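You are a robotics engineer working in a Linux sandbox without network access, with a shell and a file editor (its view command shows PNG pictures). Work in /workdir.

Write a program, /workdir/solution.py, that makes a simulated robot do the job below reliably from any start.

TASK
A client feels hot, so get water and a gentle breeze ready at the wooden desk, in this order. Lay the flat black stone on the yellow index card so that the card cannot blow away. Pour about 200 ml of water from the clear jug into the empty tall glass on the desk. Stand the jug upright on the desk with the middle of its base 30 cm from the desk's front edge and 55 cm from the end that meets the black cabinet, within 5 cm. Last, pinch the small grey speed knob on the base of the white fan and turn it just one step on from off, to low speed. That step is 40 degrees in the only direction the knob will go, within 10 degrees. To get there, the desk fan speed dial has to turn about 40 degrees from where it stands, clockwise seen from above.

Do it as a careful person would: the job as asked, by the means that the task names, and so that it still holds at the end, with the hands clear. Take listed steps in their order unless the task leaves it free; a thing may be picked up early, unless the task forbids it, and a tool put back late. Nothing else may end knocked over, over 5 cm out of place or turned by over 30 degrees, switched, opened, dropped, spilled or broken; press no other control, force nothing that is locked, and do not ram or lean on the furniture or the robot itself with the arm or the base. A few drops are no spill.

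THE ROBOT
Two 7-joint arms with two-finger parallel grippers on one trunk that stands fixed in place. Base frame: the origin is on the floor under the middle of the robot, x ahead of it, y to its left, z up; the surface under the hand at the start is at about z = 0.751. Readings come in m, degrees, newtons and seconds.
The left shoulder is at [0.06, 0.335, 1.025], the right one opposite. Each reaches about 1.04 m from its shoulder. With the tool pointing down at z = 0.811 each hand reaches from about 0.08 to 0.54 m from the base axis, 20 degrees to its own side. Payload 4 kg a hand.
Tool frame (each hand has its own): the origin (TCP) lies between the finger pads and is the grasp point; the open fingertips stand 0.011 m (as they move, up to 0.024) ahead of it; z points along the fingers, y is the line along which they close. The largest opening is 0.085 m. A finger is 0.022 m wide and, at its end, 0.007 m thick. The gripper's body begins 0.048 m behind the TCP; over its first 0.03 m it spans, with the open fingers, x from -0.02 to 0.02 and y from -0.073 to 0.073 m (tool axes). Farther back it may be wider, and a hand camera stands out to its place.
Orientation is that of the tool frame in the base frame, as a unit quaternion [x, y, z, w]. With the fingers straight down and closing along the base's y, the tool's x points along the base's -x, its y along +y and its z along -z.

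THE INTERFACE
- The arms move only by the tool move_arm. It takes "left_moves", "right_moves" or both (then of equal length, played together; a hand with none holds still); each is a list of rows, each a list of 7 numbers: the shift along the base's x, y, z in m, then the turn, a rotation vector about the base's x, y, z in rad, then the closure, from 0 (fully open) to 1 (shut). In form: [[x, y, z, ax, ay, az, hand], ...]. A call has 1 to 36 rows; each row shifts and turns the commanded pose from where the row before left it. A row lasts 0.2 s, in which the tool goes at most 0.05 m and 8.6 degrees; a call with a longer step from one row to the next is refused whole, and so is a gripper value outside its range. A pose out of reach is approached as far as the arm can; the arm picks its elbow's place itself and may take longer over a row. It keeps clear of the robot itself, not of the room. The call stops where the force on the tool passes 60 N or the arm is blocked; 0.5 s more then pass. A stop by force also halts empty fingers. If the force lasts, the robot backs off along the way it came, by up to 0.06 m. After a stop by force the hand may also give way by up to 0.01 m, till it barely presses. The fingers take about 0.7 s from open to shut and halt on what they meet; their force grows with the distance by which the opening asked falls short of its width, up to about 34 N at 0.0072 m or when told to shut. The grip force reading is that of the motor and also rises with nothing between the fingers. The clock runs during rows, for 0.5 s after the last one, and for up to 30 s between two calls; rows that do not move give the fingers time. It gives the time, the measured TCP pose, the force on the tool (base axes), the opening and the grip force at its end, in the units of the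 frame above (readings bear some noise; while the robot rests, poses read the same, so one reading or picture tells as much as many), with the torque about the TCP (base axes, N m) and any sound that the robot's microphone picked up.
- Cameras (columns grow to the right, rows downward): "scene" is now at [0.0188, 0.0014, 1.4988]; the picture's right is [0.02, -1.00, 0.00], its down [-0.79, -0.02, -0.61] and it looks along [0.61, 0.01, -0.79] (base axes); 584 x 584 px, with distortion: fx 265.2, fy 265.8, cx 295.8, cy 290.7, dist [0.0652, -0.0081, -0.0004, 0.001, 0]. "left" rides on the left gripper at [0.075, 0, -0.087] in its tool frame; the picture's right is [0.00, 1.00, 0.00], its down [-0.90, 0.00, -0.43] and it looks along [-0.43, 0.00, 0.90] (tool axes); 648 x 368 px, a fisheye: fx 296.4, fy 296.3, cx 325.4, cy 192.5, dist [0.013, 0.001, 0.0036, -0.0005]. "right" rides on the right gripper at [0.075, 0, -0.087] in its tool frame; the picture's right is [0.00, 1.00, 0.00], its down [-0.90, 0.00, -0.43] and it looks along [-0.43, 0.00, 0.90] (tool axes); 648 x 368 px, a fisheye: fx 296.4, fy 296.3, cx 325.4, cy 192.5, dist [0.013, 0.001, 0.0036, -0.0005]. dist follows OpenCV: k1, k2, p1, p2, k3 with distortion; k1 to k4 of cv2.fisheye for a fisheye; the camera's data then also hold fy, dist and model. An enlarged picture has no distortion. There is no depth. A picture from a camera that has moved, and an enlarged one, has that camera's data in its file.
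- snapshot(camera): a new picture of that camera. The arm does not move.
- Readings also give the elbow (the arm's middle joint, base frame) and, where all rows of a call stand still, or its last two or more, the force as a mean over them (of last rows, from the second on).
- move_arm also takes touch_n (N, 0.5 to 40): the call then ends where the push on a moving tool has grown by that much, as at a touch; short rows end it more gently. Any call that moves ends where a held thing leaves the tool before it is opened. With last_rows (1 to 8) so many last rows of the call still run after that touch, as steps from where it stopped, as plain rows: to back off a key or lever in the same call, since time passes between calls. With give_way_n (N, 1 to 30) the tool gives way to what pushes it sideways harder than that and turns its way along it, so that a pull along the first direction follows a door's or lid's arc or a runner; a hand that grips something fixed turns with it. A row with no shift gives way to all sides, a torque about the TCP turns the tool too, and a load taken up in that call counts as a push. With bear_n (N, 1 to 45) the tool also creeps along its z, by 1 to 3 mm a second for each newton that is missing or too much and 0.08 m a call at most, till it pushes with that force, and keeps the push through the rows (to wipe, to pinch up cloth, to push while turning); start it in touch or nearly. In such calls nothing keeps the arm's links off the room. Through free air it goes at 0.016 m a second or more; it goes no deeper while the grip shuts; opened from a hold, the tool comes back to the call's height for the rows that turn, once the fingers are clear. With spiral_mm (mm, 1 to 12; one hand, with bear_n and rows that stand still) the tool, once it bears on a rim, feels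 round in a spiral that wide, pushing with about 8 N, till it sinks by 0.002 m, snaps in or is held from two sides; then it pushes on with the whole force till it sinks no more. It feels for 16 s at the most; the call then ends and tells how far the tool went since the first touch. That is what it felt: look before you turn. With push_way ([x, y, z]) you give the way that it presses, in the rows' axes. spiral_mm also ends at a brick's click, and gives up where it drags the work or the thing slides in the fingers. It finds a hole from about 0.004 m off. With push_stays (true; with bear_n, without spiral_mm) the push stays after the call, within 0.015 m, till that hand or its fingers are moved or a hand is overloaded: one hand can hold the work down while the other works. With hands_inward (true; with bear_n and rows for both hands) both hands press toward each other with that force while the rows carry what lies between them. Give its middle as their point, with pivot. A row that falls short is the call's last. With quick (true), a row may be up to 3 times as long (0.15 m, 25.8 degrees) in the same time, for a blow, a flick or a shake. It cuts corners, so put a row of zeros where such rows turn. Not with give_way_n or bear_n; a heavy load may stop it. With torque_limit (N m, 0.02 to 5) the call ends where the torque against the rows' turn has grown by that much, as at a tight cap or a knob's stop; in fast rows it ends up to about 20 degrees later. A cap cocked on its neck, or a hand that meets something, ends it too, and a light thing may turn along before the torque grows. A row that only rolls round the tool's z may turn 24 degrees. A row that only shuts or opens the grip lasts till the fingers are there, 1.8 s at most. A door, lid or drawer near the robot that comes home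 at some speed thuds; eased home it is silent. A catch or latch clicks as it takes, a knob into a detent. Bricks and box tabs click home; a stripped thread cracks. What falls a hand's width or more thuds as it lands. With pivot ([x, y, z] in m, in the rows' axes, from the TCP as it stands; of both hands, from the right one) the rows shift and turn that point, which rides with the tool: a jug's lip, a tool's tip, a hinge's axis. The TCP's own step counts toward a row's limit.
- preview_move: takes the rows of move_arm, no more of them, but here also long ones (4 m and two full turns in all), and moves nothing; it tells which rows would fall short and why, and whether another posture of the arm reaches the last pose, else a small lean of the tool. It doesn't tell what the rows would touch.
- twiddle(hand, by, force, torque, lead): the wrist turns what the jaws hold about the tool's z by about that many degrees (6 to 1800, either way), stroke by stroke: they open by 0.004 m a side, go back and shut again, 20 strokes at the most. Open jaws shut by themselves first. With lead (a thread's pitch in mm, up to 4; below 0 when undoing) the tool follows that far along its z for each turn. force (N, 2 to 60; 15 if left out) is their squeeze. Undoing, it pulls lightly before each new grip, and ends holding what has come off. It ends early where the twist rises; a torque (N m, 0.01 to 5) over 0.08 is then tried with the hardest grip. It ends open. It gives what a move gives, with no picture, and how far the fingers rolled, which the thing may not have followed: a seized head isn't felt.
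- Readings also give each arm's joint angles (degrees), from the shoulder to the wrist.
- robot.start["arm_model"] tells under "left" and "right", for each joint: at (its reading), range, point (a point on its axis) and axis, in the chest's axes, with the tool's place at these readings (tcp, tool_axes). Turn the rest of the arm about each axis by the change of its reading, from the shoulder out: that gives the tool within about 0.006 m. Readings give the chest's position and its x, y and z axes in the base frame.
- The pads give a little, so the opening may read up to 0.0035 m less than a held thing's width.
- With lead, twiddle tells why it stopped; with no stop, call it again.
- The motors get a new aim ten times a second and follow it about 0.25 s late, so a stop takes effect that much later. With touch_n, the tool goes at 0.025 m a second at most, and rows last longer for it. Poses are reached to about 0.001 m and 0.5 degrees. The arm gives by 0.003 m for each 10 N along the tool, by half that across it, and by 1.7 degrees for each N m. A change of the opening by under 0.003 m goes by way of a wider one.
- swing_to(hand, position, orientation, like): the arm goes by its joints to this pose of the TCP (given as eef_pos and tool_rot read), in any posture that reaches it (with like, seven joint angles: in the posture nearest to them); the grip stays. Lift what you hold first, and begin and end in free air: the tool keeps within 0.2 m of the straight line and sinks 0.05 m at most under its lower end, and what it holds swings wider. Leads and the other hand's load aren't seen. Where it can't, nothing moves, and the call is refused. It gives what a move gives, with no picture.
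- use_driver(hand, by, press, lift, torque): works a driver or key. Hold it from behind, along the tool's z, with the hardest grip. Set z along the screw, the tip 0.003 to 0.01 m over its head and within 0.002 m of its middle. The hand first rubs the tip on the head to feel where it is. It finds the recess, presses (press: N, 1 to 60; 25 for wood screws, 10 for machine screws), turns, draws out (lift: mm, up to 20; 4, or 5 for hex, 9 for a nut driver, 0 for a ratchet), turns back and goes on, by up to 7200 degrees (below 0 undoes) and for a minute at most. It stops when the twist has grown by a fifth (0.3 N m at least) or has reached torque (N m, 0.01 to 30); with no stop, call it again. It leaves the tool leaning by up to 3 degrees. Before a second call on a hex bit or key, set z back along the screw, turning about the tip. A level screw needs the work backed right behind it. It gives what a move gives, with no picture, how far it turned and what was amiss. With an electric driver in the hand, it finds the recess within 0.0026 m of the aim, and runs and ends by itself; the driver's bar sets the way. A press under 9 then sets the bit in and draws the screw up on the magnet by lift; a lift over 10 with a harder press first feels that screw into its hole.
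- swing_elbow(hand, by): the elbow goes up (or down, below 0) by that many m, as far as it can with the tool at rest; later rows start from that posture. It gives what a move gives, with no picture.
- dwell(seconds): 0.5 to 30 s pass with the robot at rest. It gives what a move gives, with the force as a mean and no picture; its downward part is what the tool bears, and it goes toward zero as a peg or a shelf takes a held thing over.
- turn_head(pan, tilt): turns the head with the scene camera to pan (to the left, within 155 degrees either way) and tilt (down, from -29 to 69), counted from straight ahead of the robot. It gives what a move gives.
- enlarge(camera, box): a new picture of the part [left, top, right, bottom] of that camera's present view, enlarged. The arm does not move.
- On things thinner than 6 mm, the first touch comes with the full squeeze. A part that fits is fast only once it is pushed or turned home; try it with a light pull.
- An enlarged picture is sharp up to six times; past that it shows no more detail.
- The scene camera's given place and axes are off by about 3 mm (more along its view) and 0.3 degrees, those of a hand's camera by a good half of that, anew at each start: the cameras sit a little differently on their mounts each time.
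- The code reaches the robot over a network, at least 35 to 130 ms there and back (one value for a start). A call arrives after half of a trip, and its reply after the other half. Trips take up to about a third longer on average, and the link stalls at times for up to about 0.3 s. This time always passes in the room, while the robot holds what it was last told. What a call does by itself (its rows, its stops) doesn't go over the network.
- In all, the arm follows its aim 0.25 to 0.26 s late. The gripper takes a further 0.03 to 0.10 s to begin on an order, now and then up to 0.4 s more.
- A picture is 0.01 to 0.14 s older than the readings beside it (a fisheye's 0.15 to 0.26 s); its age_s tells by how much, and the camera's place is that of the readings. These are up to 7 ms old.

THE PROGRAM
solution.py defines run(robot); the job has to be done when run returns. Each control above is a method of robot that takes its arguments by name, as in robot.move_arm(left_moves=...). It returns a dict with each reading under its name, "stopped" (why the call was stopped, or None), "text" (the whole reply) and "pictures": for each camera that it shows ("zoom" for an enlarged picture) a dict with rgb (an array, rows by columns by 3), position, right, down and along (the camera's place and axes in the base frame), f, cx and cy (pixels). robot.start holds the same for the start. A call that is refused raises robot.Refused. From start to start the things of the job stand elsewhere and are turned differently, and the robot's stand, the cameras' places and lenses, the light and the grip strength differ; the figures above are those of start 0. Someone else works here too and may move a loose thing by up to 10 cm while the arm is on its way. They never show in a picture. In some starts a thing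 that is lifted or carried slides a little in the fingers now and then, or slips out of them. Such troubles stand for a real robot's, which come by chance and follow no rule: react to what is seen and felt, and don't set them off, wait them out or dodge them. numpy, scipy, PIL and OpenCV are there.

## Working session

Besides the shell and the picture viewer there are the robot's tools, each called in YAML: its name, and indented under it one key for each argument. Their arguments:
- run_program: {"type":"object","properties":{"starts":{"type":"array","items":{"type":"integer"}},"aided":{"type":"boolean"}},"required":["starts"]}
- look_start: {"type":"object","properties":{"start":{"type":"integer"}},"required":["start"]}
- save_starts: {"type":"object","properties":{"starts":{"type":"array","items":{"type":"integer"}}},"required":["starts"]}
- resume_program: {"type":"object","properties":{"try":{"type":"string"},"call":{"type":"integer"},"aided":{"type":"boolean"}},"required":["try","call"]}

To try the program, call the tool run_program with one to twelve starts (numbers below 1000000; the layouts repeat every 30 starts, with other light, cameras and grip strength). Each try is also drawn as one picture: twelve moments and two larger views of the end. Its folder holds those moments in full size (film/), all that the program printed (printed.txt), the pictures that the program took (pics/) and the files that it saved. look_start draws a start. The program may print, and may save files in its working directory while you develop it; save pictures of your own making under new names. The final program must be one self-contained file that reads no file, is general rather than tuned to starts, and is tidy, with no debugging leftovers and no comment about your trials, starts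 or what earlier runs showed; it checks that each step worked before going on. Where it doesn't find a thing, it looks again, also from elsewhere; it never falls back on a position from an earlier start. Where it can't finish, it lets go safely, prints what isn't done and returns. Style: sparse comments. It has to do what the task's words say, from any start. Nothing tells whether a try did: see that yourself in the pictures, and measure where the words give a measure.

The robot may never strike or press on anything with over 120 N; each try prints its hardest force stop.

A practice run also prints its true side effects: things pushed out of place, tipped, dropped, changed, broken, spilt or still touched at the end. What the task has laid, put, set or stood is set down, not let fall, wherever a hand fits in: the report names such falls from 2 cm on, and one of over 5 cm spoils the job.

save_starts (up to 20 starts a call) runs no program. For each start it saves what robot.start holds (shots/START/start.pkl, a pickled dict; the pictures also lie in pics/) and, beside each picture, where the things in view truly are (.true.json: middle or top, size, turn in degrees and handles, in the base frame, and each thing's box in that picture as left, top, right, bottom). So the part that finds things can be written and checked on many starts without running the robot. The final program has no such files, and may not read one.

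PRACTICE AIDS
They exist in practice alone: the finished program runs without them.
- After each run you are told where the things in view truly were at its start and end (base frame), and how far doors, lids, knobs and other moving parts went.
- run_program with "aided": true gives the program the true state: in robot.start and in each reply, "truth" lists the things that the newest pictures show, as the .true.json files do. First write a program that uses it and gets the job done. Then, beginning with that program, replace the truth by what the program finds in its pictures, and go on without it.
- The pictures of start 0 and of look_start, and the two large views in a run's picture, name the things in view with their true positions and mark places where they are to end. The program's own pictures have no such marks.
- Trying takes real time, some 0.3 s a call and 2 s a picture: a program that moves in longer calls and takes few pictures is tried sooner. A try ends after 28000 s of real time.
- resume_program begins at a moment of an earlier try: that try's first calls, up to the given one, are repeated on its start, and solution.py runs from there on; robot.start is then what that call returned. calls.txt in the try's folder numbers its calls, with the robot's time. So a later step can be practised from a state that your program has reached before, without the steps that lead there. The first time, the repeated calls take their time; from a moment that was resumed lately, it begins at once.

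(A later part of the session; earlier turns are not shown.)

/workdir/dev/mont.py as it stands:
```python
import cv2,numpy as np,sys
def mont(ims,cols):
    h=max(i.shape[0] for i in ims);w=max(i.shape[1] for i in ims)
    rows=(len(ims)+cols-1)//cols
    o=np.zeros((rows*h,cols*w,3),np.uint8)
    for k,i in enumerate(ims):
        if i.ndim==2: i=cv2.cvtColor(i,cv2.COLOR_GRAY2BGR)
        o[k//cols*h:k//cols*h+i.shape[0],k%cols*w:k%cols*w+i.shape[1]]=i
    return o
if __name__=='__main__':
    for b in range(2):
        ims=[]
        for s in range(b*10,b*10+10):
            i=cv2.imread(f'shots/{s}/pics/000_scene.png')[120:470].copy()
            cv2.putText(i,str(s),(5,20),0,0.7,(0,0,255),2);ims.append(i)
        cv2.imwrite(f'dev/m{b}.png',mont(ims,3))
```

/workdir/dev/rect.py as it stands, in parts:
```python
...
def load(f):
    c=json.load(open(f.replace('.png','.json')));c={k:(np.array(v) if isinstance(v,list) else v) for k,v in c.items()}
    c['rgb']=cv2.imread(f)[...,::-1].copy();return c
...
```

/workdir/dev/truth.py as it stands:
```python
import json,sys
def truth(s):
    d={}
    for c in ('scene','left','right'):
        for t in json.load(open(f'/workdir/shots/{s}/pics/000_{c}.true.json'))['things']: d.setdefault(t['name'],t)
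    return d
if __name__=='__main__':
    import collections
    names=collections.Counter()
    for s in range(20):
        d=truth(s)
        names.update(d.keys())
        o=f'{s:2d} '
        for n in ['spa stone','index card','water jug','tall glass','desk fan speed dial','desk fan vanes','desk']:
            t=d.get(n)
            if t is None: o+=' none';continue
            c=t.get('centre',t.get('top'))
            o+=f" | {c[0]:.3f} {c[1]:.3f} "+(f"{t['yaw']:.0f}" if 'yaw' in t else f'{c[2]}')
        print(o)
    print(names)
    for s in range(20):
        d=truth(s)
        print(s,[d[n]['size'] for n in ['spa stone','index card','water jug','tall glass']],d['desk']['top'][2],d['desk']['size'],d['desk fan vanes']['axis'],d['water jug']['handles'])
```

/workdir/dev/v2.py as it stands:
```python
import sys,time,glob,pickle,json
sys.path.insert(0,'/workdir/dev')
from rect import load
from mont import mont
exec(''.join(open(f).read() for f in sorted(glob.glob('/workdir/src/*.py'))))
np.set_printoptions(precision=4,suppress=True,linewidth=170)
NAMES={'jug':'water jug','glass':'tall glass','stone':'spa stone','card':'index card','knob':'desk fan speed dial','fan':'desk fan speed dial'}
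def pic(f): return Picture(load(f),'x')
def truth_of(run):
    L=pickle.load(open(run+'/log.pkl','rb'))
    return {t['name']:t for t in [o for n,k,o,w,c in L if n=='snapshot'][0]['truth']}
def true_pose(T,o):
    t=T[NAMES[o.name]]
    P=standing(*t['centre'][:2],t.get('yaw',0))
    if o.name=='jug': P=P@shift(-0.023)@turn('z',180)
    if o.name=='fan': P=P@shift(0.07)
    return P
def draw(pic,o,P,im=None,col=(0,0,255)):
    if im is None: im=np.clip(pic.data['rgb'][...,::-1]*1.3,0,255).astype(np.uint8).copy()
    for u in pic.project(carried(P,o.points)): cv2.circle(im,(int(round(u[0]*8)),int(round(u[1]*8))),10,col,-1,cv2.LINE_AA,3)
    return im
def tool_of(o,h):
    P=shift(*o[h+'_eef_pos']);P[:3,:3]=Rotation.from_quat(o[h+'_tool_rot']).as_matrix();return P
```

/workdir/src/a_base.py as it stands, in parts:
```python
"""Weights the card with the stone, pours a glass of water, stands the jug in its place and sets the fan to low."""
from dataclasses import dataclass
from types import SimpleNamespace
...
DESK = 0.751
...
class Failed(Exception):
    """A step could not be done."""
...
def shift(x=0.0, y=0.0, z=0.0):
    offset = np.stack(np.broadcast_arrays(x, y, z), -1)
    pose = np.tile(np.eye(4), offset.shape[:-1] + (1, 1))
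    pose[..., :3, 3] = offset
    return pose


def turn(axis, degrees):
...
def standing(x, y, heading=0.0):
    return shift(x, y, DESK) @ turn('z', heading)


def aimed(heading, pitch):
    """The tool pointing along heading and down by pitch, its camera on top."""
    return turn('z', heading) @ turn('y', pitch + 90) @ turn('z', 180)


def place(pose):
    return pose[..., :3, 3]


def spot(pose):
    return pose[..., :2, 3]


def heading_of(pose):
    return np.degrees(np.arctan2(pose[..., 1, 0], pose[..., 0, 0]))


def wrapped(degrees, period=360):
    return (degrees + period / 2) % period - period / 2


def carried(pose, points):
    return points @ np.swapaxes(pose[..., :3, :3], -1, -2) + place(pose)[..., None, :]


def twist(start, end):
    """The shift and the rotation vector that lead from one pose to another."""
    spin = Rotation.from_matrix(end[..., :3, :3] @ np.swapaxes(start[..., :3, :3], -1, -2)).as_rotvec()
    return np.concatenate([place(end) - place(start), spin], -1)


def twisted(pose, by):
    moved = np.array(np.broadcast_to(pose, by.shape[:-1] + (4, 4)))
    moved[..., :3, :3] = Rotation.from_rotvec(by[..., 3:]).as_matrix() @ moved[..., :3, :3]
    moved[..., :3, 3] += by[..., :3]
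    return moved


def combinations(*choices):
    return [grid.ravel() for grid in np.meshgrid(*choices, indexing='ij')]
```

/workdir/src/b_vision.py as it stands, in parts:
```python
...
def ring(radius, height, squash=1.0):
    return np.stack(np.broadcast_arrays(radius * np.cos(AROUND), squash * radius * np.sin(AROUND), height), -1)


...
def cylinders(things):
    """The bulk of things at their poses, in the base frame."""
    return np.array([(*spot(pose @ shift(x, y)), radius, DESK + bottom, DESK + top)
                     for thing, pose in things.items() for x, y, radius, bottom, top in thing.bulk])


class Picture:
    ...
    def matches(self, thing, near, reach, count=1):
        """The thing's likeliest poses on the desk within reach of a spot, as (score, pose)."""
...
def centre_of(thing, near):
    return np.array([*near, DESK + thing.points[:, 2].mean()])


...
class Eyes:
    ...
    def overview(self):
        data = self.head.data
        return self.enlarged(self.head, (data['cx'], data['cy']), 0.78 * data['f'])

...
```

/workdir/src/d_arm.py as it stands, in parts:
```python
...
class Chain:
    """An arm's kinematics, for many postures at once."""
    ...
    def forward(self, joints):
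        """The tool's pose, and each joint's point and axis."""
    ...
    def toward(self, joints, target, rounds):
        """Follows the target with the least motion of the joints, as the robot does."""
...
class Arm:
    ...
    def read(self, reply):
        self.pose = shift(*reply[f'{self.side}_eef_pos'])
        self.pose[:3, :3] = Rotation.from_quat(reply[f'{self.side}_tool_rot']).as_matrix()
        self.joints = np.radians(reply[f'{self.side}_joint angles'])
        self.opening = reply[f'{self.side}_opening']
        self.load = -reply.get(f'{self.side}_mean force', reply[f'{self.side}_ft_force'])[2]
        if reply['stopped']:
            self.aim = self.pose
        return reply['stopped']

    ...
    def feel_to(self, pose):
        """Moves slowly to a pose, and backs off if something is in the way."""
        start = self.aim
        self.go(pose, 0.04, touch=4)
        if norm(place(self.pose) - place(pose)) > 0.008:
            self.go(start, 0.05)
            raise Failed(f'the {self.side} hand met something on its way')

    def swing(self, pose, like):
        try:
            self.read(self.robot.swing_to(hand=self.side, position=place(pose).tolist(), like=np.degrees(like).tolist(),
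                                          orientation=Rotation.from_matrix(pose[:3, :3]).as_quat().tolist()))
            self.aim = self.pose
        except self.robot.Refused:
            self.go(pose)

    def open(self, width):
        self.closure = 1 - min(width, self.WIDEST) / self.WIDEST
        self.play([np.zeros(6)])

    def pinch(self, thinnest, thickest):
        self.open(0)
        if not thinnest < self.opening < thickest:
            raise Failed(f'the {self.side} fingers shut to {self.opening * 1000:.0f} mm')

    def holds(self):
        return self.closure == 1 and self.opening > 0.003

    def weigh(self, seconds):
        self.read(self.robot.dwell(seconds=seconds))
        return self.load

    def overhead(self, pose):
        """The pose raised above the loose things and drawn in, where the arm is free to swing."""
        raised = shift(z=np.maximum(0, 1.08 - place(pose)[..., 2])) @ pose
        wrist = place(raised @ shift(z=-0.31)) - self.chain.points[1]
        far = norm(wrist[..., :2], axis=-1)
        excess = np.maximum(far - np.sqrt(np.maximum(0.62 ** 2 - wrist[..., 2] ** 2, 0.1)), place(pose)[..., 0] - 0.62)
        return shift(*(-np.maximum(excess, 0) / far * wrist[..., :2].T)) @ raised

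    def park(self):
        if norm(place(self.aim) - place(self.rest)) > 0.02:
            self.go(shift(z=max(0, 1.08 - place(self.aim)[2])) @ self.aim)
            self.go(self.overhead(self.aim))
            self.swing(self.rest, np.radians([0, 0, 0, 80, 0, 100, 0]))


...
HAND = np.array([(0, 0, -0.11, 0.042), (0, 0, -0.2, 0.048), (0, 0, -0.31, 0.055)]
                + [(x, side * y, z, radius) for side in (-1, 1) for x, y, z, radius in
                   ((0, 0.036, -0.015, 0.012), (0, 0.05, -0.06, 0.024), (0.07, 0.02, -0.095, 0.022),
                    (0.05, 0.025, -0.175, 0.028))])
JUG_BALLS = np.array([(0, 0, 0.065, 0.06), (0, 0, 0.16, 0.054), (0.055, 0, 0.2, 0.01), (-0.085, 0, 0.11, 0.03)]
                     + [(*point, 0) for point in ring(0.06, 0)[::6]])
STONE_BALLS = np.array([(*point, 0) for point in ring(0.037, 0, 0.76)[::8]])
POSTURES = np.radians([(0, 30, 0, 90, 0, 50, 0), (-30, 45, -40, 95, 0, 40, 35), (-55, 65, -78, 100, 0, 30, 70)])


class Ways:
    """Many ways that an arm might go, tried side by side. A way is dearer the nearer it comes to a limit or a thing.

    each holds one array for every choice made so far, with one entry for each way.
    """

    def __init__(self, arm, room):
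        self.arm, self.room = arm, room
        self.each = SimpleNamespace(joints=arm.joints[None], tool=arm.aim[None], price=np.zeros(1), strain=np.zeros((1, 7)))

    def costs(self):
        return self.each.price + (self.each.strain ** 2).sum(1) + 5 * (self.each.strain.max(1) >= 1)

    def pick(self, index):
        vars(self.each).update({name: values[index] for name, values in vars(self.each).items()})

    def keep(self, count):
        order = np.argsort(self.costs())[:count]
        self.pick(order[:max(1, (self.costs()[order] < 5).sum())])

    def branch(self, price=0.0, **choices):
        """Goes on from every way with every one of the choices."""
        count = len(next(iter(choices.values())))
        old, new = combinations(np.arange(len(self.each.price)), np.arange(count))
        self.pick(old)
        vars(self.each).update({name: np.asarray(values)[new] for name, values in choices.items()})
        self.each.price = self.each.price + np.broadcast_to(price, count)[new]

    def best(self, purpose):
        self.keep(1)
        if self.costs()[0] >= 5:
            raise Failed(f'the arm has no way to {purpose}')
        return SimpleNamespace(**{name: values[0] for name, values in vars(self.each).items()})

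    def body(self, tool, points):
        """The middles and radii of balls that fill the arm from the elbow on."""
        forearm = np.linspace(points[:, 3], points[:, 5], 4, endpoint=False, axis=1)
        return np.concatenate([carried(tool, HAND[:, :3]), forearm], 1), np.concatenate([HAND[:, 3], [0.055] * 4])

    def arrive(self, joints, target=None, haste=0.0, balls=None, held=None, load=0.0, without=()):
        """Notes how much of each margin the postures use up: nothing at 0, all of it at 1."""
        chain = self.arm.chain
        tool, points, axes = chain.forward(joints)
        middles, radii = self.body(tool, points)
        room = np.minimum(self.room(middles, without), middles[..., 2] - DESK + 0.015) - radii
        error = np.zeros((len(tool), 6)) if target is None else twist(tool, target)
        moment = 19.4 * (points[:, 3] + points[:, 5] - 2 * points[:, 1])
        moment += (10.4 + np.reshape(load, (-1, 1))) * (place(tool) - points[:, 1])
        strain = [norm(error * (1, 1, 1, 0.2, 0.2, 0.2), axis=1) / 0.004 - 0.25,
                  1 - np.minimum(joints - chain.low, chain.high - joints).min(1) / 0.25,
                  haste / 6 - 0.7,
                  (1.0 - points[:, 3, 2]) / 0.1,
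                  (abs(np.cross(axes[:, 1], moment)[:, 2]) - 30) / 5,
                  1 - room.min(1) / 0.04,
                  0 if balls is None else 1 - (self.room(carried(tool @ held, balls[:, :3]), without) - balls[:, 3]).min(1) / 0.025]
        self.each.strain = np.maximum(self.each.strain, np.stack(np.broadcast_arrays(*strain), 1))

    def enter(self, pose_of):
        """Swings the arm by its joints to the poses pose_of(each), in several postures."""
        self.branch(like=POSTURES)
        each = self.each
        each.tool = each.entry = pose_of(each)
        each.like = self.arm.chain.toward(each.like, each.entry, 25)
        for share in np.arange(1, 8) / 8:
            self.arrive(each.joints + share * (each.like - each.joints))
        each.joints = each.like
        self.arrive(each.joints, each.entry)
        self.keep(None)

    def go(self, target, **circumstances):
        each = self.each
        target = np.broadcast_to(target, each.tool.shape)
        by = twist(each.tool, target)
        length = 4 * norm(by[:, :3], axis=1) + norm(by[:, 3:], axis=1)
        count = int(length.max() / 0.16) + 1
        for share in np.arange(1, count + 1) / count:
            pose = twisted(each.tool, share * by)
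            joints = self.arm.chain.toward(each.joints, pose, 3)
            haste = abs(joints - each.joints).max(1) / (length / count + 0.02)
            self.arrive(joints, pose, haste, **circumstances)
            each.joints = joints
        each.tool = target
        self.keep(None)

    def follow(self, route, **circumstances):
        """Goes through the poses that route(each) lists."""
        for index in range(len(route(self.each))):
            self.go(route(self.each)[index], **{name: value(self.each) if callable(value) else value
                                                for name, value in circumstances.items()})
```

```bash
cd /workdir && python - <<'EOF'
p='src/d_arm.py';s=open(p).read()
a=s.index("class Ways:")
s=s[:a]+'''class Ways:
    """Many ways that an arm might go, tried side by side. A way is dearer the nearer it comes to a limit or a thing.

    each holds an array for every choice made so far, with an entry for each way.
    """

    def __init__(self, arm, room, **chosen):
        self.arm, self.room, self.balls = arm, room, None
        first = dict(chosen, joints=arm.joints, tool=arm.aim, load=0.0, price=0.0, strain=np.zeros(7))
        self.each = SimpleNamespace(**{name: np.array([value]) for name, value in first.items()})

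    def costs(self):
        return self.each.price + (self.each.strain ** 2).sum(1) + HOPELESS * (self.each.strain.max(1) >= 1)

    def pick(self, index):
        vars(self.each).update({name: values[index] for name, values in vars(self.each).items()})

    def keep(self, count=None):
        order = np.argsort(self.costs())[:count]
        self.pick(order[:max(1, (self.costs()[order] < HOPELESS).sum())])

    def branch(self, price=0.0, **choices):
        """Goes on from every way with every one of the choices."""
        count = len(next(iter(choices.values())))
        old, new = combinations(np.arange(len(self.each.price)), np.arange(count))
        self.pick(old)
        vars(self.each).update({name: np.asarray(values)[new] for name, values in choices.items()})
        self.each.price = self.each.price + np.broadcast_to(price, count)[new]

    def best(self, purpose):
        self.keep(1)
        if self.costs()[0] >= HOPELESS:
            raise Failed(f'the arm has no way to {purpose}')
        return SimpleNamespace(**{name: values[0] for name, values in vars(self.each).items()})

    def body(self, joints):
        """Balls that fill the arm from the elbow on, as middles and radii."""
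        tool, points, _ = self.arm.chain.forward(joints)
        forearm = np.linspace(points[:, 3], points[:, 5], 4, endpoint=False, axis=1)
        return np.concatenate([carried(tool, HAND[:, :3]), forearm], 1), np.concatenate([HAND[:, 3], [0.055] * 4])

    def arrive(self, joints, target=None, haste=0.0, sideways=True):
        """Notes how much of each margin the postures use up: nothing at 0, all of it at 1."""
        chain, each = self.arm.chain, self.each
        tool, points, axes = chain.forward(joints)
        miss = 0 if target is None else norm(twist(tool, target) * (1, 1, 1, 0.2, 0.2, 0.2), axis=1)
        slack = np.minimum(joints - chain.low, chain.high - joints).min(1)
        shoulder, elbow, wrist = points[:, 1], points[:, 3], points[:, 5]
        moment = 19.4 * (elbow + wrist - 2 * shoulder) + (10.4 + each.load[:, None]) * (place(tool) - shoulder)
        torque = abs(np.cross(axes[:, 1], moment)[:, 2])
        middles, radii = self.body(joints)
        arm_room = (np.minimum(self.room(middles), middles[..., 2] - DESK + 0.025) - radii).min(1)
        held_room = 1
        if self.balls is not None:
            held_room = (self.room(carried(tool @ inv(each.held), self.balls[:, :3])) - self.balls[:, 3]).min(1)
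        strain = [miss / 0.004 - 0.25, 1 - slack / 0.25, haste / 6 - 0.7, (1.0 - elbow[:, 2]) / 0.1, (torque - 30) / 5,
                  1 - arm_room / 0.04, (1 - held_room / 0.025) * sideways]
        each.strain = np.maximum(each.strain, np.stack(np.broadcast_arrays(*strain), 1))

    def enter(self, pose):
        """Swings the arm by its joints to over the poses, in several postures."""
        each = self.each
        each.tool = each.entry = self.arm.overhead(pose)
        self.branch(like=POSTURES)
        each.like = self.arm.chain.toward(each.like, each.entry, 25)
        for share in np.arange(1, 8) / 8:
            self.arrive(each.joints + share * (each.like - each.joints))
        each.joints = each.like
        self.arrive(each.joints, each.entry)
        self.keep()

    def go(self, target):
        each = self.each
        by = twist(each.tool, target)
        length = 4 * norm(by[:, :3], axis=1) + norm(by[:, 3:], axis=1)
        count = int(length.max() / 0.16) + 1
        for share in np.arange(1, count + 1) / count:
            pose = twisted(each.tool, share * by)
            joints = self.arm.chain.toward(each.joints, pose, 3)
            haste = abs(joints - each.joints).max(1) / (length / count + 0.02)
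            self.arrive(joints, pose, haste, norm(by[:, :2], axis=1) > 0.02)
            each.joints = joints
        each.tool = target
        self.keep()

    def follow(self, route):
        """Goes through the poses that route(each) lists."""
        for index in range(len(route(self.each))):
            self.go(route(self.each)[index])
'''
s=s.replace("POSTURES = np.radians(","HOPELESS = 10\nPOSTURES = np.radians(")
open(p,'w').write(s)
EOF
cat > src/e_job.py <<'EOF'


# The job

WANTED_ML = 200
NEWTONS_PER_ML = 0.00981
ML_PER_DEGREE = 30
KNOB_STEP = 42.5  # just into the first speed
CARRY_HEIGHT = 0.045
SLOW = 0.07
JUG_HEADINGS = np.arange(-180, 180, 20)
CARGO = {JUG: (JUG_BALLS, 15.0), STONE: (STONE_BALLS, 1.0)}


def stone_grips():
    """Grips are tool poses in the thing's frame; hanging is what the thing's weight makes of them."""
    heading, lean = combinations([-15, 0, 15, 165, 180, 195], [-35, -20, 0, 20, 35])
    grip = shift(z=0.0115 + 0.00013 * abs(lean)) @ aimed(heading, 90 + lean) @ shift(z=-0.011)
    return dict(grip=grip, hanging=grip, rise=0 * lean, jaws=[(0.085, 0.045, 0.075)] * len(grip),
                price=0.2 * abs(lean) / 35 + 0.15 * abs(wrapped(heading, 180)) / 15)


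def jug_grips(by_rim):
    """The handle from the side, with the spout to the right of the hand; and the rim from above."""
    rows = [(180, 0.1015, 0.13, 8, 13, -90, pitch, 0.1, 0.038, 0.011, 0.024, price)
            for pitch, price in ((20, 0), (35, 0.25))]
    if by_rim:
        rows += [(site, 0.0485, height, 0, 9, side, pitch, 0, 0.036, 0.003, 0.018, price)
                 for site in (-130, -105, -80, -55, 55, 80, 105, 130) for side in (-90, 90)
                 for pitch, height, price in ((45, 0.196, 0.2), (60, 0.191, 0.1), (80, 0.189, 0.1))]
    site, radius, height, lean, sag, side, pitch, rise, *jaws, price = np.transpose(rows)
    grip, hanging = (turn('z', site) @ shift(radius, 0, height) @ turn('y', angle) @ aimed(side, pitch)
                     for angle in (lean, lean + sag))
    return dict(grip=grip, hanging=hanging, rise=rise, jaws=np.transpose(jaws), price=price)


def reaching(pose, way):
    """The tool's poses over a thing, before it and at it."""
    at = pose @ way.grip
    before = at @ shift(z=-0.1)
    return [shift(z=way.rise) @ before, before, at]


def lifting(way):
    """A jug too far off to be lifted is first drawn nearer."""
    return [shift(-way.drag, 0, 0.01) @ way.origin @ way.grip,
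            shift(-way.drag, 0, CARRY_HEIGHT) @ way.origin @ way.hanging]


def lowering(way):
    return [shift(z=height) @ way.target @ way.hanging for height in (CARRY_HEIGHT, 0)]


def pouring(glass, heading, tilt, back=0.014, up=0.02):
    """The jug's pose with its lip so far back from the middle of the glass's rim and so far over it."""
    return standing(*spot(glass), heading) @ shift(-back, 0, 0.158 + up) @ turn('y', tilt) @ inv(LIP)


def tilting(glass, way):
    """The tool's poses that bring the jug to the glass and tilt it, short of pouring."""
    return [pouring(glass, way.heading, 25, 0.06, 0.09) @ way.hanging,
            pouring(glass, way.heading, 48, 0.03, 0.06) @ way.grip,
            pouring(glass, way.heading, 57, 0.02, 0.04) @ way.grip]


def off_card(card, spots):
    """How far the spots lie outside the card, or inside it if below zero."""
    beyond = abs((spots - spot(card)) @ card[:2, :2]) - CARD_SIZE / 2
    return norm(np.maximum(beyond, 0), axis=-1) + np.minimum(beyond.max(-1), 0)


def all_round(spots, prices, headings):
    which, heading = combinations(np.arange(len(spots)), headings)
    return dict(target=standing(*spots[which].T, heading), price=prices[which])


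def joined(*choices):
    return {name: np.concatenate([each[name] for each in choices]) for name in choices[0]}


class Job:
    """Each step looks first, returns True if its work is done, and otherwise makes one go at it."""

    def __init__(self, robot):
        self.left, self.right = Arm(robot, 'left'), Arm(robot, 'right')
        self.eyes = Eyes(robot)
        self.things = {}
        self.desk = self.goal = self.knob_off = None
        self.poured = 0.0

    def clear(self):
        """Sets down whatever a hand still holds, and parks both."""
        for arm in (self.left, self.right):
            if arm.closure == 1:
                if arm.holds() and arm is self.left:
                    arm.go(shift(z=-0.2) @ arm.aim, 0.02, touch=max(4, arm.load))
                arm.open(arm.opening + 0.022)
                arm.go(arm.aim @ shift(z=-0.1), SLOW)
            arm.park()

    # Looking

    def views(self):
        for pan in (0, 25, -25):
            yield self.eyes.face(pan)
        for arm in (self.left, self.right):
            arm.go(shift(0.45, 0.2 * arm.outward, 1.2) @ aimed(-15 * arm.outward, 35))
            yield self.eyes.snapshot(arm.side)
            arm.park()

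    def locate(self, thing):
        """Finds a thing anew: about its last place, then all over the desk, then from elsewhere."""
        self.eyes.face(0)
        pose = self.eyes.glance(thing, spot(self.things[thing]), 0.11) if thing in self.things else None
        if pose is None:
            found = (self.eyes.search(thing, view) for view in self.views())
            pose = next((each for each in found if each is not None), None)
            self.clear()
            self.eyes.face(0)
        if pose is None:
            raise Failed(f'the {thing.name} is nowhere to be seen')
        self.things[thing] = pose
        return pose

    def stayed(self, thing, picture, within):
        """Takes the thing's pose from a new picture, and tells whether that is about where it was."""
        known = self.things[thing]
        seen = picture.find(thing, spot(known), 0.12, hidden=0.2)
        if seen is None:
            raise Failed(f'the {thing.name} is out of sight')
        turned = wrapped(heading_of(seen) - heading_of(known), thing.period or 360)
        if thing is JUG and abs(turned) > 10:  # the fingers hide its spout
            turned = 0
        self.things[thing] = standing(*spot(seen), heading_of(known) + turned)
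        return norm(spot(seen) - spot(known)) < within

    def survey(self):
        loose = {thing: self.locate(thing) for thing in (JUG, GLASS, STONE, CARD)}
        self.desk = Desk(self.eyes.overview(), loose)
        self.goal = self.desk.at(0.3, 0.55)
        self.locate(FAN)
        return True

    # Planning

    def room(self, *without):
        """A function that tells how far points are from all things but these."""
        robot = [(-0.05, 0, 0.08, 0, 2)]
        bulk = np.concatenate([robot, cylinders({k: v for k, v in self.things.items() if k not in without})])

        def room(points):
            nearest = np.full(points.shape[:-1], 1.0) if self.desk in without else self.desk.room(points)
            for x, y, radius, bottom, top in bulk:
                beside = np.hypot(points[..., 0] - x, points[..., 1] - y) - radius
                over = np.maximum(points[..., 2] - top, bottom - points[..., 2] if bottom > DESK else -1)
                gap = np.hypot(np.maximum(beside, 0), np.maximum(over, 0)) + np.minimum(np.maximum(beside, over), 0)
                nearest = np.minimum(nearest, gap)
            return nearest
        return room

    def plan_taking(self, thing, grips, origins):
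        """Ways to grip the thing at one of some poses, and to lift it."""
        ways = Ways(self.left, self.room(thing, CARD))
        ways.branch(origin=origins, which=np.arange(len(origins)))
        ways.branch(**grips)
        each = ways.each
        ways.enter(reaching(each.origin, each)[0])
        ways.follow(lambda each: reaching(each.origin, each))
        drags = np.array([0, 0.06, 0.12, 0.18, 0.24] if thing is JUG and len(origins) == 1 else [0])
        ways.branch(drag=drags, price=np.sign(drags) * 0.3 + drags)
        ways.room, ways.balls, each.held = self.room(thing), CARGO[thing][0], each.grip
        ways.go(lifting(each)[0])
        each.held, each.load = each.hanging, each.load + CARGO[thing][1]
        ways.go(lifting(each)[1])
        return ways

    def plan_holding(self, thing, way):
        """Ways on from where the hand now holds the thing."""
        ways = Ways(self.left, self.room(thing), grip=way.grip, hanging=way.hanging, held=way.hanging, rise=way.rise,
                    jaws=way.jaws)
        ways.balls, ways.each.load = CARGO[thing][0], ways.each.load + CARGO[thing][1]
        return ways

    def plan_putting(self, thing, ways, targets):
        ways.keep(max(20, 3000 // len(targets['price'])))
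        ways.branch(**targets)
        ways.room = self.room(thing, CARD)
        ways.follow(lowering)
        ways.balls, ways.each.load = None, 0 * ways.each.load
        ways.follow(lambda each: reaching(each.target, each)[::-1])
        ways.go(self.left.overhead(ways.each.tool))
        return ways

    def plan_pouring(self, ways):
        """Pours in which the head camera can see the glass's rim and the jug's mouth."""
        glass, each, eye = self.things[GLASS], ways.each, self.eyes.head.eye
        ways.branch(heading=np.arange(-210, -85, 10))
        ways.go(tilting(glass, each)[0])
        ways.room, each.held = self.room(JUG, GLASS), each.grip
        ways.follow(lambda each: tilting(glass, each)[1:] + [pouring(glass, each.heading, 66) @ each.grip])
        jug = pouring(glass, each.heading, 66)
        mouth = place(jug @ shift(z=LIP[2, 3]))
        middles, radii = ways.body(each.joints)
        with_jug = np.concatenate([middles, carried(jug, JUG_BALLS[:2, :3])], 1), np.append(radii, JUG_BALLS[:2, 3])
        for point, (middles, radii) in ((mouth, (middles, radii)), (centre_of(GLASS, spot(glass))[None], with_jug)):
            sight = (eye - point) / norm(eye - point, axis=1, keepdims=True)
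            free = (norm(np.cross(middles - point[:, None], sight[:, None]), axis=2) - radii).min(1)
            each.price = each.price + np.clip(1 - free / 0.04, 0, 1.5) ** 2
        facing = (jug[:, :3, 2] * (eye - mouth)).sum(1) / norm(eye - mouth, axis=1)
        each.price = each.price + 0.5 * np.maximum(1 - facing / 0.4, 0) ** 2
        ways.go(pouring(glass, each.heading, 76) @ each.grip)
        return ways

    def jug_room(self, spots):
        return self.room(JUG, CARD)(ring(0.06, DESK) + np.pad(spots, ((0, 0), (0, 1)))[:, None]).min(1)

    def free_targets(self):
        """Poses for the jug on the bare desk, away from its final place."""
        spots = self.desk.at(*combinations(np.arange(0.15, 0.55, 0.06), np.arange(0.49, 0.86, 0.06)))
        room = np.minimum(self.jug_room(spots), off_card(self.things[CARD], spots) - 0.05)
        prices = np.maximum(1 - room / 0.05, 0) ** 2 + 0.5 * norm(spots - self.desk.at(0.38, 0.55), axis=1)
        usable = np.flatnonzero((room > 0.015) & (norm(spots - self.goal, axis=1) > 0.08))
        usable = usable[np.argsort(prices[usable])[:12]]
        return all_round(spots[usable], prices[usable], JUG_HEADINGS)

    def goal_targets(self):
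        """Poses for the jug at its final place, as far off the card and the stone as that allows."""
        offsets = np.concatenate([np.zeros((1, 2))] + [ring(radius, 0)[::3, :2] for radius in (0.012, 0.023, 0.033)])
        spots = self.goal + offsets
        room = self.jug_room(spots)
        prices = (0.3 * (norm(offsets, axis=1) / 0.033) ** 2 + np.maximum(1 - room / 0.02, 0) ** 2
                  + HOPELESS * (room < 0.002) + np.maximum(1 - off_card(self.things[CARD], spots) / 0.066, 0))
        best = np.argsort(prices)[:6]
        return all_round(spots[best], prices[best] - min(prices.min(), 2), JUG_HEADINGS)

    def card_targets(self):
        """Poses for the stone on the card, leaving room for the jug."""
        offsets = np.array([-0.03, -0.015, 0, 0.015, 0.03])
        spots = spot(self.things[CARD] @ shift(offsets))
        prices = 5 * abs(offsets) + np.maximum(0.13 - norm(spots - self.goal, axis=1), 0) * 25
        return all_round(spots, prices - prices.min(), np.arange(0, 360, 20))

    # Handling

    def take(self, thing, way):
        arm = self.left
        arm.open(way.jaws[0])
        arm.swing(way.entry, way.like)
        arm.go(reaching(way.origin, way)[0])
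        if not self.stayed(thing, self.eyes.snapshot('left'), 0.035):
            raise Failed(f'the {thing.name} has been moved')
        way.origin = self.things[thing]
        over, before, at = reaching(way.origin, way)
        arm.go(over)
        if way.rise:
            arm.feel_to(before)
        arm.feel_to(at)
        arm.pinch(*way.jaws[1:])
        for pose in lifting(way):
            arm.go(pose, 0.04)
        if not arm.holds() or arm.load < CARGO[thing][1] / 2 - 3:
            raise Failed(f'the {thing.name} did not come up with the hand')

    def carry(self, thing, way, targets):
        way = self.plan_putting(thing, self.plan_holding(thing, way), targets).best(f'set the {thing.name} down')
        self.left.go(lowering(way)[0], SLOW)
        return way

    def set_down(self, thing, way):
        arm, landing = self.left, lowering(way)[1]
        if arm.go(shift(z=-0.015) @ landing, 0.018, touch=max(3, arm.load / 2)):
            raise Failed(f'the {thing.name} did not meet the desk')
        target = shift(z=place(arm.aim)[2] - place(landing)[2]) @ way.target
        arm.go(target @ way.grip, 0.05)
        for _ in range(8):
            if arm.load < 4:
                break
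            arm.go(shift(z=-0.002) @ arm.aim)
        arm.open(way.jaws[0])
        self.things[thing] = way.target
        for pose in reaching(way.target, way)[1::-1]:
            arm.go(pose, SLOW)

    def move_jug(self, targets):
        ways = self.plan_taking(JUG, jug_grips(by_rim=True), [self.things[JUG]])
        way = self.plan_putting(JUG, ways, targets).best('move the jug')
        self.take(JUG, way)
        self.set_down(JUG, self.carry(JUG, way, targets))

    # The steps

    def lay_stone(self):
        stone, card = self.locate(STONE), self.locate(CARD)
        if off_card(card, spot(stone)) < -0.018:
            return True
        ways = self.plan_taking(STONE, stone_grips(), [stone])
        way = self.plan_putting(STONE, ways, self.card_targets()).best('lay the stone on the card')
        self.take(STONE, way)
        for _ in range(3):
            way, card = self.carry(STONE, way, self.card_targets()), self.things[CARD]
            if self.stayed(CARD, self.eyes.snapshot('left'), 0.03):
                break
        way.target = shift(*(spot(self.things[CARD]) - spot(card))) @ way.target
        self.left.go(lowering(way)[0], SLOW)
        self.set_down(STONE, way)
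        return False

    def pour(self):
        if self.poured > 0.9 * WANTED_ML:
            return True
        jug = self.locate(JUG)
        self.locate(GLASS)
        ways = self.plan_pouring(self.plan_taking(JUG, jug_grips(by_rim=False), [jug]))
        if ways.costs().min() > 0.4:
            targets = self.pouring_stands()
            if ways.costs().min() > targets['price'].min() + 0.5:
                self.move_jug(targets)
                return False
        way = ways.best('pour')
        self.take(JUG, way)
        try:
            self.fill(way)
        finally:
            if self.left.holds():
                targets = self.free_targets()
                if self.poured > 0.9 * WANTED_ML:
                    targets = joined(self.goal_targets(), dict(targets, price=targets['price'] + 1.5))
                self.set_down(JUG, self.carry(JUG, way, targets))
        return False

    def pouring_stands(self):
        """Poses for the jug, priced by how well the hand can take it there by the handle and pour."""
        targets = self.free_targets()
        ways = self.plan_pouring(self.plan_taking(JUG, jug_grips(by_rim=False), targets['target']))
        later = 5 + abs(wrapped(heading_of(targets['target']) + 130)) / 60
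        np.minimum.at(later, ways.each.which, ways.costs())
        return dict(targets, price=targets['price'] + later)

    def fill(self, way):
        arm = self.left
        for _ in range(3):
            way = self.plan_pouring(self.plan_holding(JUG, way)).best('pour')
            arm.go(tilting(self.things[GLASS], way)[0], SLOW)
            if self.stayed(GLASS, self.eyes.close_up(centre_of(GLASS, spot(self.things[GLASS])), 0.16), 0.015):
                break
        stations = tilting(self.things[GLASS], way)
        try:
            for pose in stations[1:]:
                arm.go(pose, 0.05)
            self.dose(way)
        finally:
            for pose in stations[::-1]:
                arm.go(pose, 0.05)

    def watch_spout(self, grip):
        """The grip as the head camera now shows it, or None. The glass has to be where it was."""
        expected = self.left.aim @ inv(grip)
        picture = self.eyes.close_up(place(expected @ LIP) + (0, 0, 0.02), 0.13)
        if not self.stayed(GLASS, picture, 0.012):
            raise Failed('the glass has been moved')
        seen = picture.find_held_jug(expected, self.left.aim)
        if seen is None:
            return None
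        if norm(twist(expected, seen)[3:]) < 0.05:  # keeps the picture's noise out of the tilt
            seen = shift(*(place(seen @ LIP) - place(expected @ LIP))) @ expected
        return inv(seen) @ self.left.aim

    def dose(self, way):
        """Tilts the jug step by step until it has lost the weight of the water wanted."""
        arm, grip = self.left, self.watch_spout(way.grip)
        if grip is None:
            raise Failed("the jug's spout is out of sight")
        full = arm.weigh(10) + self.poured * NEWTONS_PER_ML
        tilt, step = 59.0, 2.5
        for _ in range(3):
            while self.poured < 0.95 * WANTED_ML:
                tilt += step
                if tilt > 88:
                    raise Failed('no more water comes out of the jug')
                arm.go(pouring(self.things[GLASS], way.heading, tilt) @ grip, 0.04)
                before, self.poured = self.poured, (full - arm.weigh(3)) / NEWTONS_PER_ML
                still_to_come = 0.3 * max(self.poured - before, 0)
                step = np.clip((WANTED_ML - self.poured - still_to_come) / ML_PER_DEGREE, 0.1, 2.5)
                if self.poured < 0.8 * WANTED_ML and (seen := self.watch_spout(grip)) is not None:
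                    grip = seen
            arm.go(pouring(self.things[GLASS], way.heading, tilt - 8, up=0.03) @ grip, 0.05)
            self.poured = (full - arm.weigh(10)) / NEWTONS_PER_ML
            if self.poured > 0.92 * WANTED_ML:
                break
            step = (WANTED_ML - self.poured) / ML_PER_DEGREE
        print(f'Poured about {self.poured:.0f} ml.')

    def stand_jug(self):
        if norm(spot(self.locate(JUG)) - self.goal) < 0.041:
            return True
        self.locate(GLASS)
        self.move_jug(self.goal_targets())
        return False

    def set_fan(self):
        arm, near = self.right, spot(self.locate(FAN)) - 0.07 * self.desk.inward
        picture = self.eyes.close_up(centre_of(KNOB, near), 0.075)
        knob = picture.find(KNOB, near, 0.045)
        mark = None if knob is None else picture.find(MARK, spot(knob), 0.022)
        if mark is None:
            raise Failed("the fan's knob is not to be seen")
        if self.knob_off is None:
            self.knob_off = heading_of(mark)
        missing = KNOB_STEP - wrapped(self.knob_off - heading_of(mark), 180)
        if abs(missing) < 5:
            return True

        def route(knob, way):
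            start, end = (standing(*spot(knob), way.heading + share * missing) for share in (0.5, -0.5))
            return reaching(start, way)[1:] + reaching(end, way)[:0:-1]

        ways = Ways(arm, self.room(self.desk, FAN, CARD), rise=0.0)
        heading, pitch = combinations([0, 6, -6], [34, 37])
        ways.branch(heading=heading, grip=shift(0.002, 0, 0.039) @ aimed(0, pitch) @ shift(0.011, 0, -0.022),
                    price=abs(heading) / 30 + (pitch - 34) / 20)
        ways.enter(route(knob, ways.each)[0])
        ways.follow(lambda each: [shift(z=0.1) @ route(knob, each)[0] @ shift(z=-0.04)] + route(knob, each))
        way = ways.best("reach the fan's knob")
        arm.open(0.047)
        arm.swing(way.entry, way.like)
        arm.go(shift(z=0.1) @ route(knob, way)[0] @ shift(z=-0.04))
        arm.go(route(knob, way)[0])
        knob = self.eyes.glance(KNOB, spot(knob), 0.03, self.eyes.snapshot('right'))
        if knob is None:
            raise Failed("the fan's knob is out of sight")
        before, at, turned, after = route(knob, way)
        arm.go(before)
        arm.feel_to(at)
        arm.pinch(0.024, 0.036)
        arm.go(turned, 0.06)
        arm.open(0.047)
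        arm.go(after, SLOW)
        arm.go(shift(z=0.1) @ after @ shift(z=-0.04))
        return False

    def finish(self, step):
        """Repeats a step until it finds its work done. The hands end clear either way."""
        for _ in range(9):
            try:
                self.clear()
                if step():
                    return True
            except Failed as trouble:
                print(f'Trouble: {trouble}.')
        with suppress(Failed):
            self.clear()
        return False


def run(robot):
    job = Job(robot)
    steps = [(job.survey, 'looking over the desk'), (job.lay_stone, 'laying the stone on the card'),
             (job.pour, 'pouring the water'), (job.stand_jug, 'standing the jug in its place'),
             (job.set_fan, 'setting the fan to low')]
    for index, (step, _) in enumerate(steps):
        if not job.finish(step):
            print('Not done:', '; '.join(name for _, name in steps[index:]))
            return
    print('All done.')
EOF
sed -i 's/^from dataclasses import dataclass/from contextlib import suppress\nfrom dataclasses import dataclass/' src/a_base.py
cat > dev/mock.py <<'EOF'
"""Kinematic mock with true poses instead of pictures."""
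import os
os.environ['OMP_NUM_THREADS']=os.environ['OPENBLAS_NUM_THREADS']='1'
from v2 import *
from truth import truth
import copy
np.set_printoptions(precision=2,suppress=True,linewidth=190)
_p=pic('/workdir/runs/009_start36/pics/005_zoom.png');_T=truth_of('/workdir/runs/009_start36')
DESK0=Desk(_p,{o:_p.matches(o,spot(true_pose(_T,o)),0.03)[0][1] for o in (JUG,GLASS,STONE,CARD)});TOP0=np.array(_T['desk']['top'][:2])
class Mock:
    class Refused(Exception): pass
    def __init__(s,n,seed=0):
        s.start=pickle.load(open(f'/workdir/shots/{n}/start.pkl','rb'));T=truth(n)
        s.P={o:true_pose(T,o) for o in (JUG,GLASS,STONE,CARD,FAN,KNOB)};s.P[KNOB]=standing(*spot(s.P[KNOB]))
        s.off=np.array(T['desk']['top'][:2])-TOP0;s.goal=np.array(T['desk']['top'][:2])-(0.22,0.25)
        if seed:
            r=np.random.default_rng(seed*100+n)
            rad={JUG:0.085,GLASS:0.04,STONE:0.04,CARD:0.07}
            for o in rad:
                for _ in range(100):
                    Q=standing(*(spot(s.P[o])+r.uniform(-0.06,0.06,2)),r.uniform(-180,180))
                    if all(norm(spot(Q)-spot(s.P[k]))>rad[o]+rad[k]+0.04 for k in rad if k is not o) and DESK0.room(place(Q)-(*s.off,0))>rad[o]+0.02 and spot(Q)[0]-s.off[0]>0.29 and spot(Q)[1]-s.off[1]>-0.39 and spot(Q)[0]<0.96: s.P[o]=Q;break
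        s.c={h:Chain(s.start,h) for h in ('left','right')};s.q={h:s.c[h].zero[None].copy() for h in s.c}
        s.aim={h:s.c[h].tool.copy() for h in s.c};s.t=0;s.open={h:0.085 for h in s.c};s.held={h:None for h in s.c};s.ml=0;s.worst=0
    def tool(s,h): return s.c[h].forward(s.q[h])[0][0]
    def rep(s,stop=None):
        r=dict(stopped=stop)
        for h in s.c:
            P=s.tool(h);r[h+'_eef_pos']=place(P).tolist();r[h+'_tool_rot']=Rotation.from_matrix(P[:3,:3]).as_quat().tolist();r[h+'_joint angles']=np.degrees(s.q[h][0]).tolist();r[h+'_opening']=s.open[h]
            w=0
            if s.held[h] and s.held[h][0] is JUG and place(s.P[JUG])[2]>DESK+0.004: w=15.2-s.ml*0.00981
            r[h+'_ft_force']=[0,0,-w]
        return r
    def move_arm(s,left_moves=None,right_moves=None,touch_n=None):
        h,rows=('left',left_moves) if left_moves else ('right',right_moves)
        s.t+=0.6
        for r in rows:
            assert len(rows)<=36 and norm(r[:3])<=0.05 and np.degrees(norm(r[3:6]))<=8.6 and 0<=r[6]<=1,r
            s.aim[h]=twisted(s.aim[h],np.array(r[:6]));s.q[h]=s.c[h].toward(s.q[h],s.aim[h][None],4);s.t+=0.2;P=s.tool(h)
            s.worst=max(s.worst,norm(twist(P,s.aim[h])*(1,1,1,.2,.2,.2)))
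            if r[6]<1:
                if s.held[h]: o=s.held[h][0];s.P[o]=standing(*spot(s.P[o]),heading_of(s.P[o]))
                s.held[h]=None;s.open[h]=0.085*(1-r[6])
            elif not s.held[h]:
                o=KNOB if h=='right' else STONE if place(P)[2]<0.8 else JUG
                s.held[h]=(o,inv(P)@s.P[o]);s.open[h]={KNOB:0.031,STONE:0.056,JUG:0.015}[o];s.z0=place(P)[2]
            else:
                o,H=s.held[h];s.P[o]=P@H
                if o is JUG and s.P[o][2,2]>0.9: s.P[o]=shift(z=place(P)[2]-s.z0)@standing(*spot(s.P[o]),heading_of(s.P[o])) if s.P[o][2,2]>0.95 else s.P[o]
                if touch_n and place(P)[2]<s.z0: s.aim[h]=P;return s.rep('touch')
        return s.rep()
    def swing_to(s,hand,position,orientation,like=None):
        P=shift(*position);P[:3,:3]=Rotation.from_quat(orientation).as_matrix();s.aim[hand]=P;s.t+=10
        s.q[hand]=s.c[hand].toward(np.radians([like]),P[None],40);return s.rep()
    def dwell(s,seconds):
        s.t+=seconds;s.ml+=0.75*max(0,29*(np.degrees(np.arccos(s.P[JUG][2,2]))-65.3)-s.ml);return s.rep()
class FakePic:
    eye=np.array([0.019,0,1.499])
    def __init__(s,m): s.m=m
    def find(s,o,near,reach,hidden=0): return s.m.P[KNOB if o is MARK else o].copy()
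    def find_held_jug(s,e,t): return s.m.P[JUG]
class Eyes:
    def __init__(s,m): s.m=m;s.head=FakePic(m)
    def face(s,p): return s.head
    snapshot=lambda s,*a:s.head
    close_up=overview=snapshot
    def glance(s,o,*a): return s.m.P[o].copy()
    search=glance
def Desk(p,loose):
    d=copy.copy(DESK0);o=p.m.off;d.LOW=tuple(np.array(d.LOW)+o);d.front+=o[0];d.back+=o[0];d.end+=o[1];return d
_best=Ways.best
V=int(os.environ.get('V',0))
def best(s,purpose):
    s.keep(1);e=s.each;c=s.costs()[0]
    if V or c>1.2: print('   ',purpose,round(c,2),'price',e.price[0].round(2),e.strain[0],*[f'{k}={getattr(e,k)[0]:.2f}' for k in('drag','heading','rise') if hasattr(e,k)],*([spot(e.target[0]),round(heading_of(e.target[0]))] if hasattr(e,'target') else []),'q',np.degrees(e.joints[0]).round())
    s.arm.robot.log.append(f'{purpose.split()[0]}:{c:.1f}')
    return _best(s,purpose)
Ways.best=best
if __name__=='__main__':
    for a in sys.argv[1:]:
        n,seed=(list(map(int,a.split('/')))+[0])[:2]
        m=Mock(n,seed);m.log=[];t=time.time();print(a,*[f'{o.name}{spot(m.P[o])}{heading_of(m.P[o]):.0f}' for o in (STONE,CARD,JUG,GLASS)]);run(m)
        print('  ',*m.log,f'| ml {m.ml:.0f} goal {norm(spot(m.P[JUG])-m.goal):.3f} card {off_card(m.P[CARD],spot(m.P[JUG])):.3f} worst {m.worst:.3f} sim {m.t:.0f} cpu {time.time()-t:.0f}',flush=True)
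EOF
cd dev && V=1 python mock.py 0 11
```

```text
0 stone[0.3  0.34]-54 card[0.65 0.24]118 jug[0.82 0.05]-9 glass[0.29 0.02]56Traceback (most recent call last):
  File "/workdir/dev/mock.py", line 82, in <module>
    m=Mock(n,seed);m.log=[];t=time.time();print(a,*[f'{o.name}{spot(m.P[o])}{heading_of(m.P[o]):.0f}' for o in (STONE,CARD,JUG,GLASS)]);run(m)
                                                                                                                                        ~~~^^^
  File "<string>", line 1032, in run
  File "<string>", line 1017, in finish
  File "<string>", line 709, in survey
  File "<string>", line 684, in locate
  File "<string>", line 237, in face
AttributeError: 'Mock' object has no attribute 'turn_head'
```

```bash
cd /workdir/dev && wc -l ../src/*.py && python - <<'EOF'
s=open('v2.py').read()
s=s.replace("exec(''.join(open(f).read() for f in sorted(glob.glob('/workdir/src/*.py'))))","for _f in sorted(glob.glob('/workdir/src/*.py')): exec(compile(open(_f).read(),_f,'exec'))")
open('v2.py','w').write(s)
s=open('mock.py').read()
s=s.replace("Ways.best=best","Ways.best=best\nimport v2;v2.Eyes=Eyes;v2.Desk=Desk")
open('mock.py','w').write(s)
EOF
V=1 python mock.py 0 11
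```

```text
   81 ../src/a_base.py
  190 ../src/b_vision.py
   68 ../src/c_desk.py
  232 ../src/d_arm.py
  464 ../src/e_job.py
 1035 total
0 stone[0.3  0.34]-54 card[0.65 0.24]118 jug[0.82 0.05]-9 glass[0.29 0.02]56
    lay the stone on the card 0.11 price 0.11 [ 0.    0.02  0.    0.    0.    0.   -0.  ] drag=0.00 rise=0.00 [0.65 0.24] -120 q [ -6.  40. -61.  65.  53.  98.  75.]
    set the stone down 0.0 price 0.0 [ 0.  0.  0.  0.  0.  0. -0.] rise=0.00 [0.65 0.24] -140 q [ -9.  41. -66.  65.  57.  93.  94.]
    move the jug 0.6 price 0.6 [ 0.  0.  0.  0.  0.  0. -0.] drag=0.12 rise=0.00 [0.48 0.17] -160 q [-11.  33. -22.  65. -16.  95. 111.]
    set the jug down 0.08 price 0.08 [ 0.  0.  0.  0.  0.  0. -0.] rise=0.00 [0.48 0.17] -160 q [-11.  33. -22.  65. -16.  95. 111.]
    pour 0.0 price 0.0 [ 0.  0.  0.  0.  0.  0. -0.] drag=0.00 heading=-210.00 rise=0.10 q [ -32.   87. -100.  110.   28.   27.  124.]
    pour 0.0 price 0.0 [0. 0. 0. 0. 0. 0. 0.] heading=-210.00 rise=0.10 q [ -32.   87. -100.  110.   28.   27.  124.]
Poured about 190 ml.
    set the jug down 0.0 price 0.0 [ 0.  0.  0.  0.  0.  0. -0.] rise=0.10 [0.51 0.05] -180 q [-40.  69. -82.  71.  -0.  65.  72.]
    reach the fan's knob 0.0 price 0.0 [ 0.  0.  0.  0.  0.  0. -0.] heading=0.00 rise=0.00 q [-12.  71. -70. 109. -52. -93.  57.]
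All done.
   lay:0.1 set:0.0 move:0.6 set:0.1 pour:0.0 pour:0.0 set:0.0 reach:0.0 | ml 190 goal 0.005 card 0.186 worst 0.000 sim 300 cpu 26
11 stone[0.37 0.34]147 card[0.61 0.17]-178 jug[0.95 0.08]165 glass[ 0.43 -0.18]12
    lay the stone on the card 0.0 price 0.0 [ 0.  0.  0.  0.  0.  0. -0.] drag=0.00 rise=0.00 [0.61 0.17] 20 q [-14.  40. -68.  64.  37.  97. 117.]
    set the stone down 0.0 price 0.0 [ 0.  0.  0.  0.  0.  0. -0.] rise=0.00 [0.61 0.17] -120 q [ 15.  27.  -2.  66.   1.  88. -77.]
    move the jug 1.01 price 0.76 [0.   0.37 0.   0.   0.24 0.   0.23] drag=0.18 rise=0.00 [0.47 0.05] 160 q [ -77.   23. -118.  125.   16.   23.    8.]
    set the jug down 0.11 price 0.09 [ 0.    0.    0.    0.    0.12  0.   -0.  ] rise=0.00 [ 0.47 -0.01] 160 q [ -61.   17. -108.  121.   19.   20.   -2.]
    pour 0.0 price 0.0 [ 0.    0.    0.    0.    0.05  0.   -0.  ] drag=0.00 heading=-160.00 rise=0.10 q [  5.  41. -45. 118.   6. -49.  94.]
    pour 0.0 price 0.0 [0. 0. 0. 0. 0. 0. 0.] heading=-150.00 rise=0.10 q [ 15.  37. -39. 123. -11. -59.  96.]
Poured about 190 ml.
    set the jug down 0.0 price 0.0 [ 0.  0.  0.  0.  0.  0. -0.] rise=0.10 [0.56 0.05] -160 q [-52.  66. -85.  91.   2.  39.  63.]
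    reach the fan's knob 0.0 price 0.0 [ 0.  0.  0.  0.  0.  0. -0.] heading=0.00 rise=0.00 q [-10.  68. -62. 100. -54. -82.  60.]
All done.
   lay:0.0 set:0.0 move:1.0 set:0.1 pour:0.0 pour:0.0 set:0.0 reach:0.0 | ml 190 goal 0.005 card 0.079 worst 0.000 sim 294 cpu 30
```

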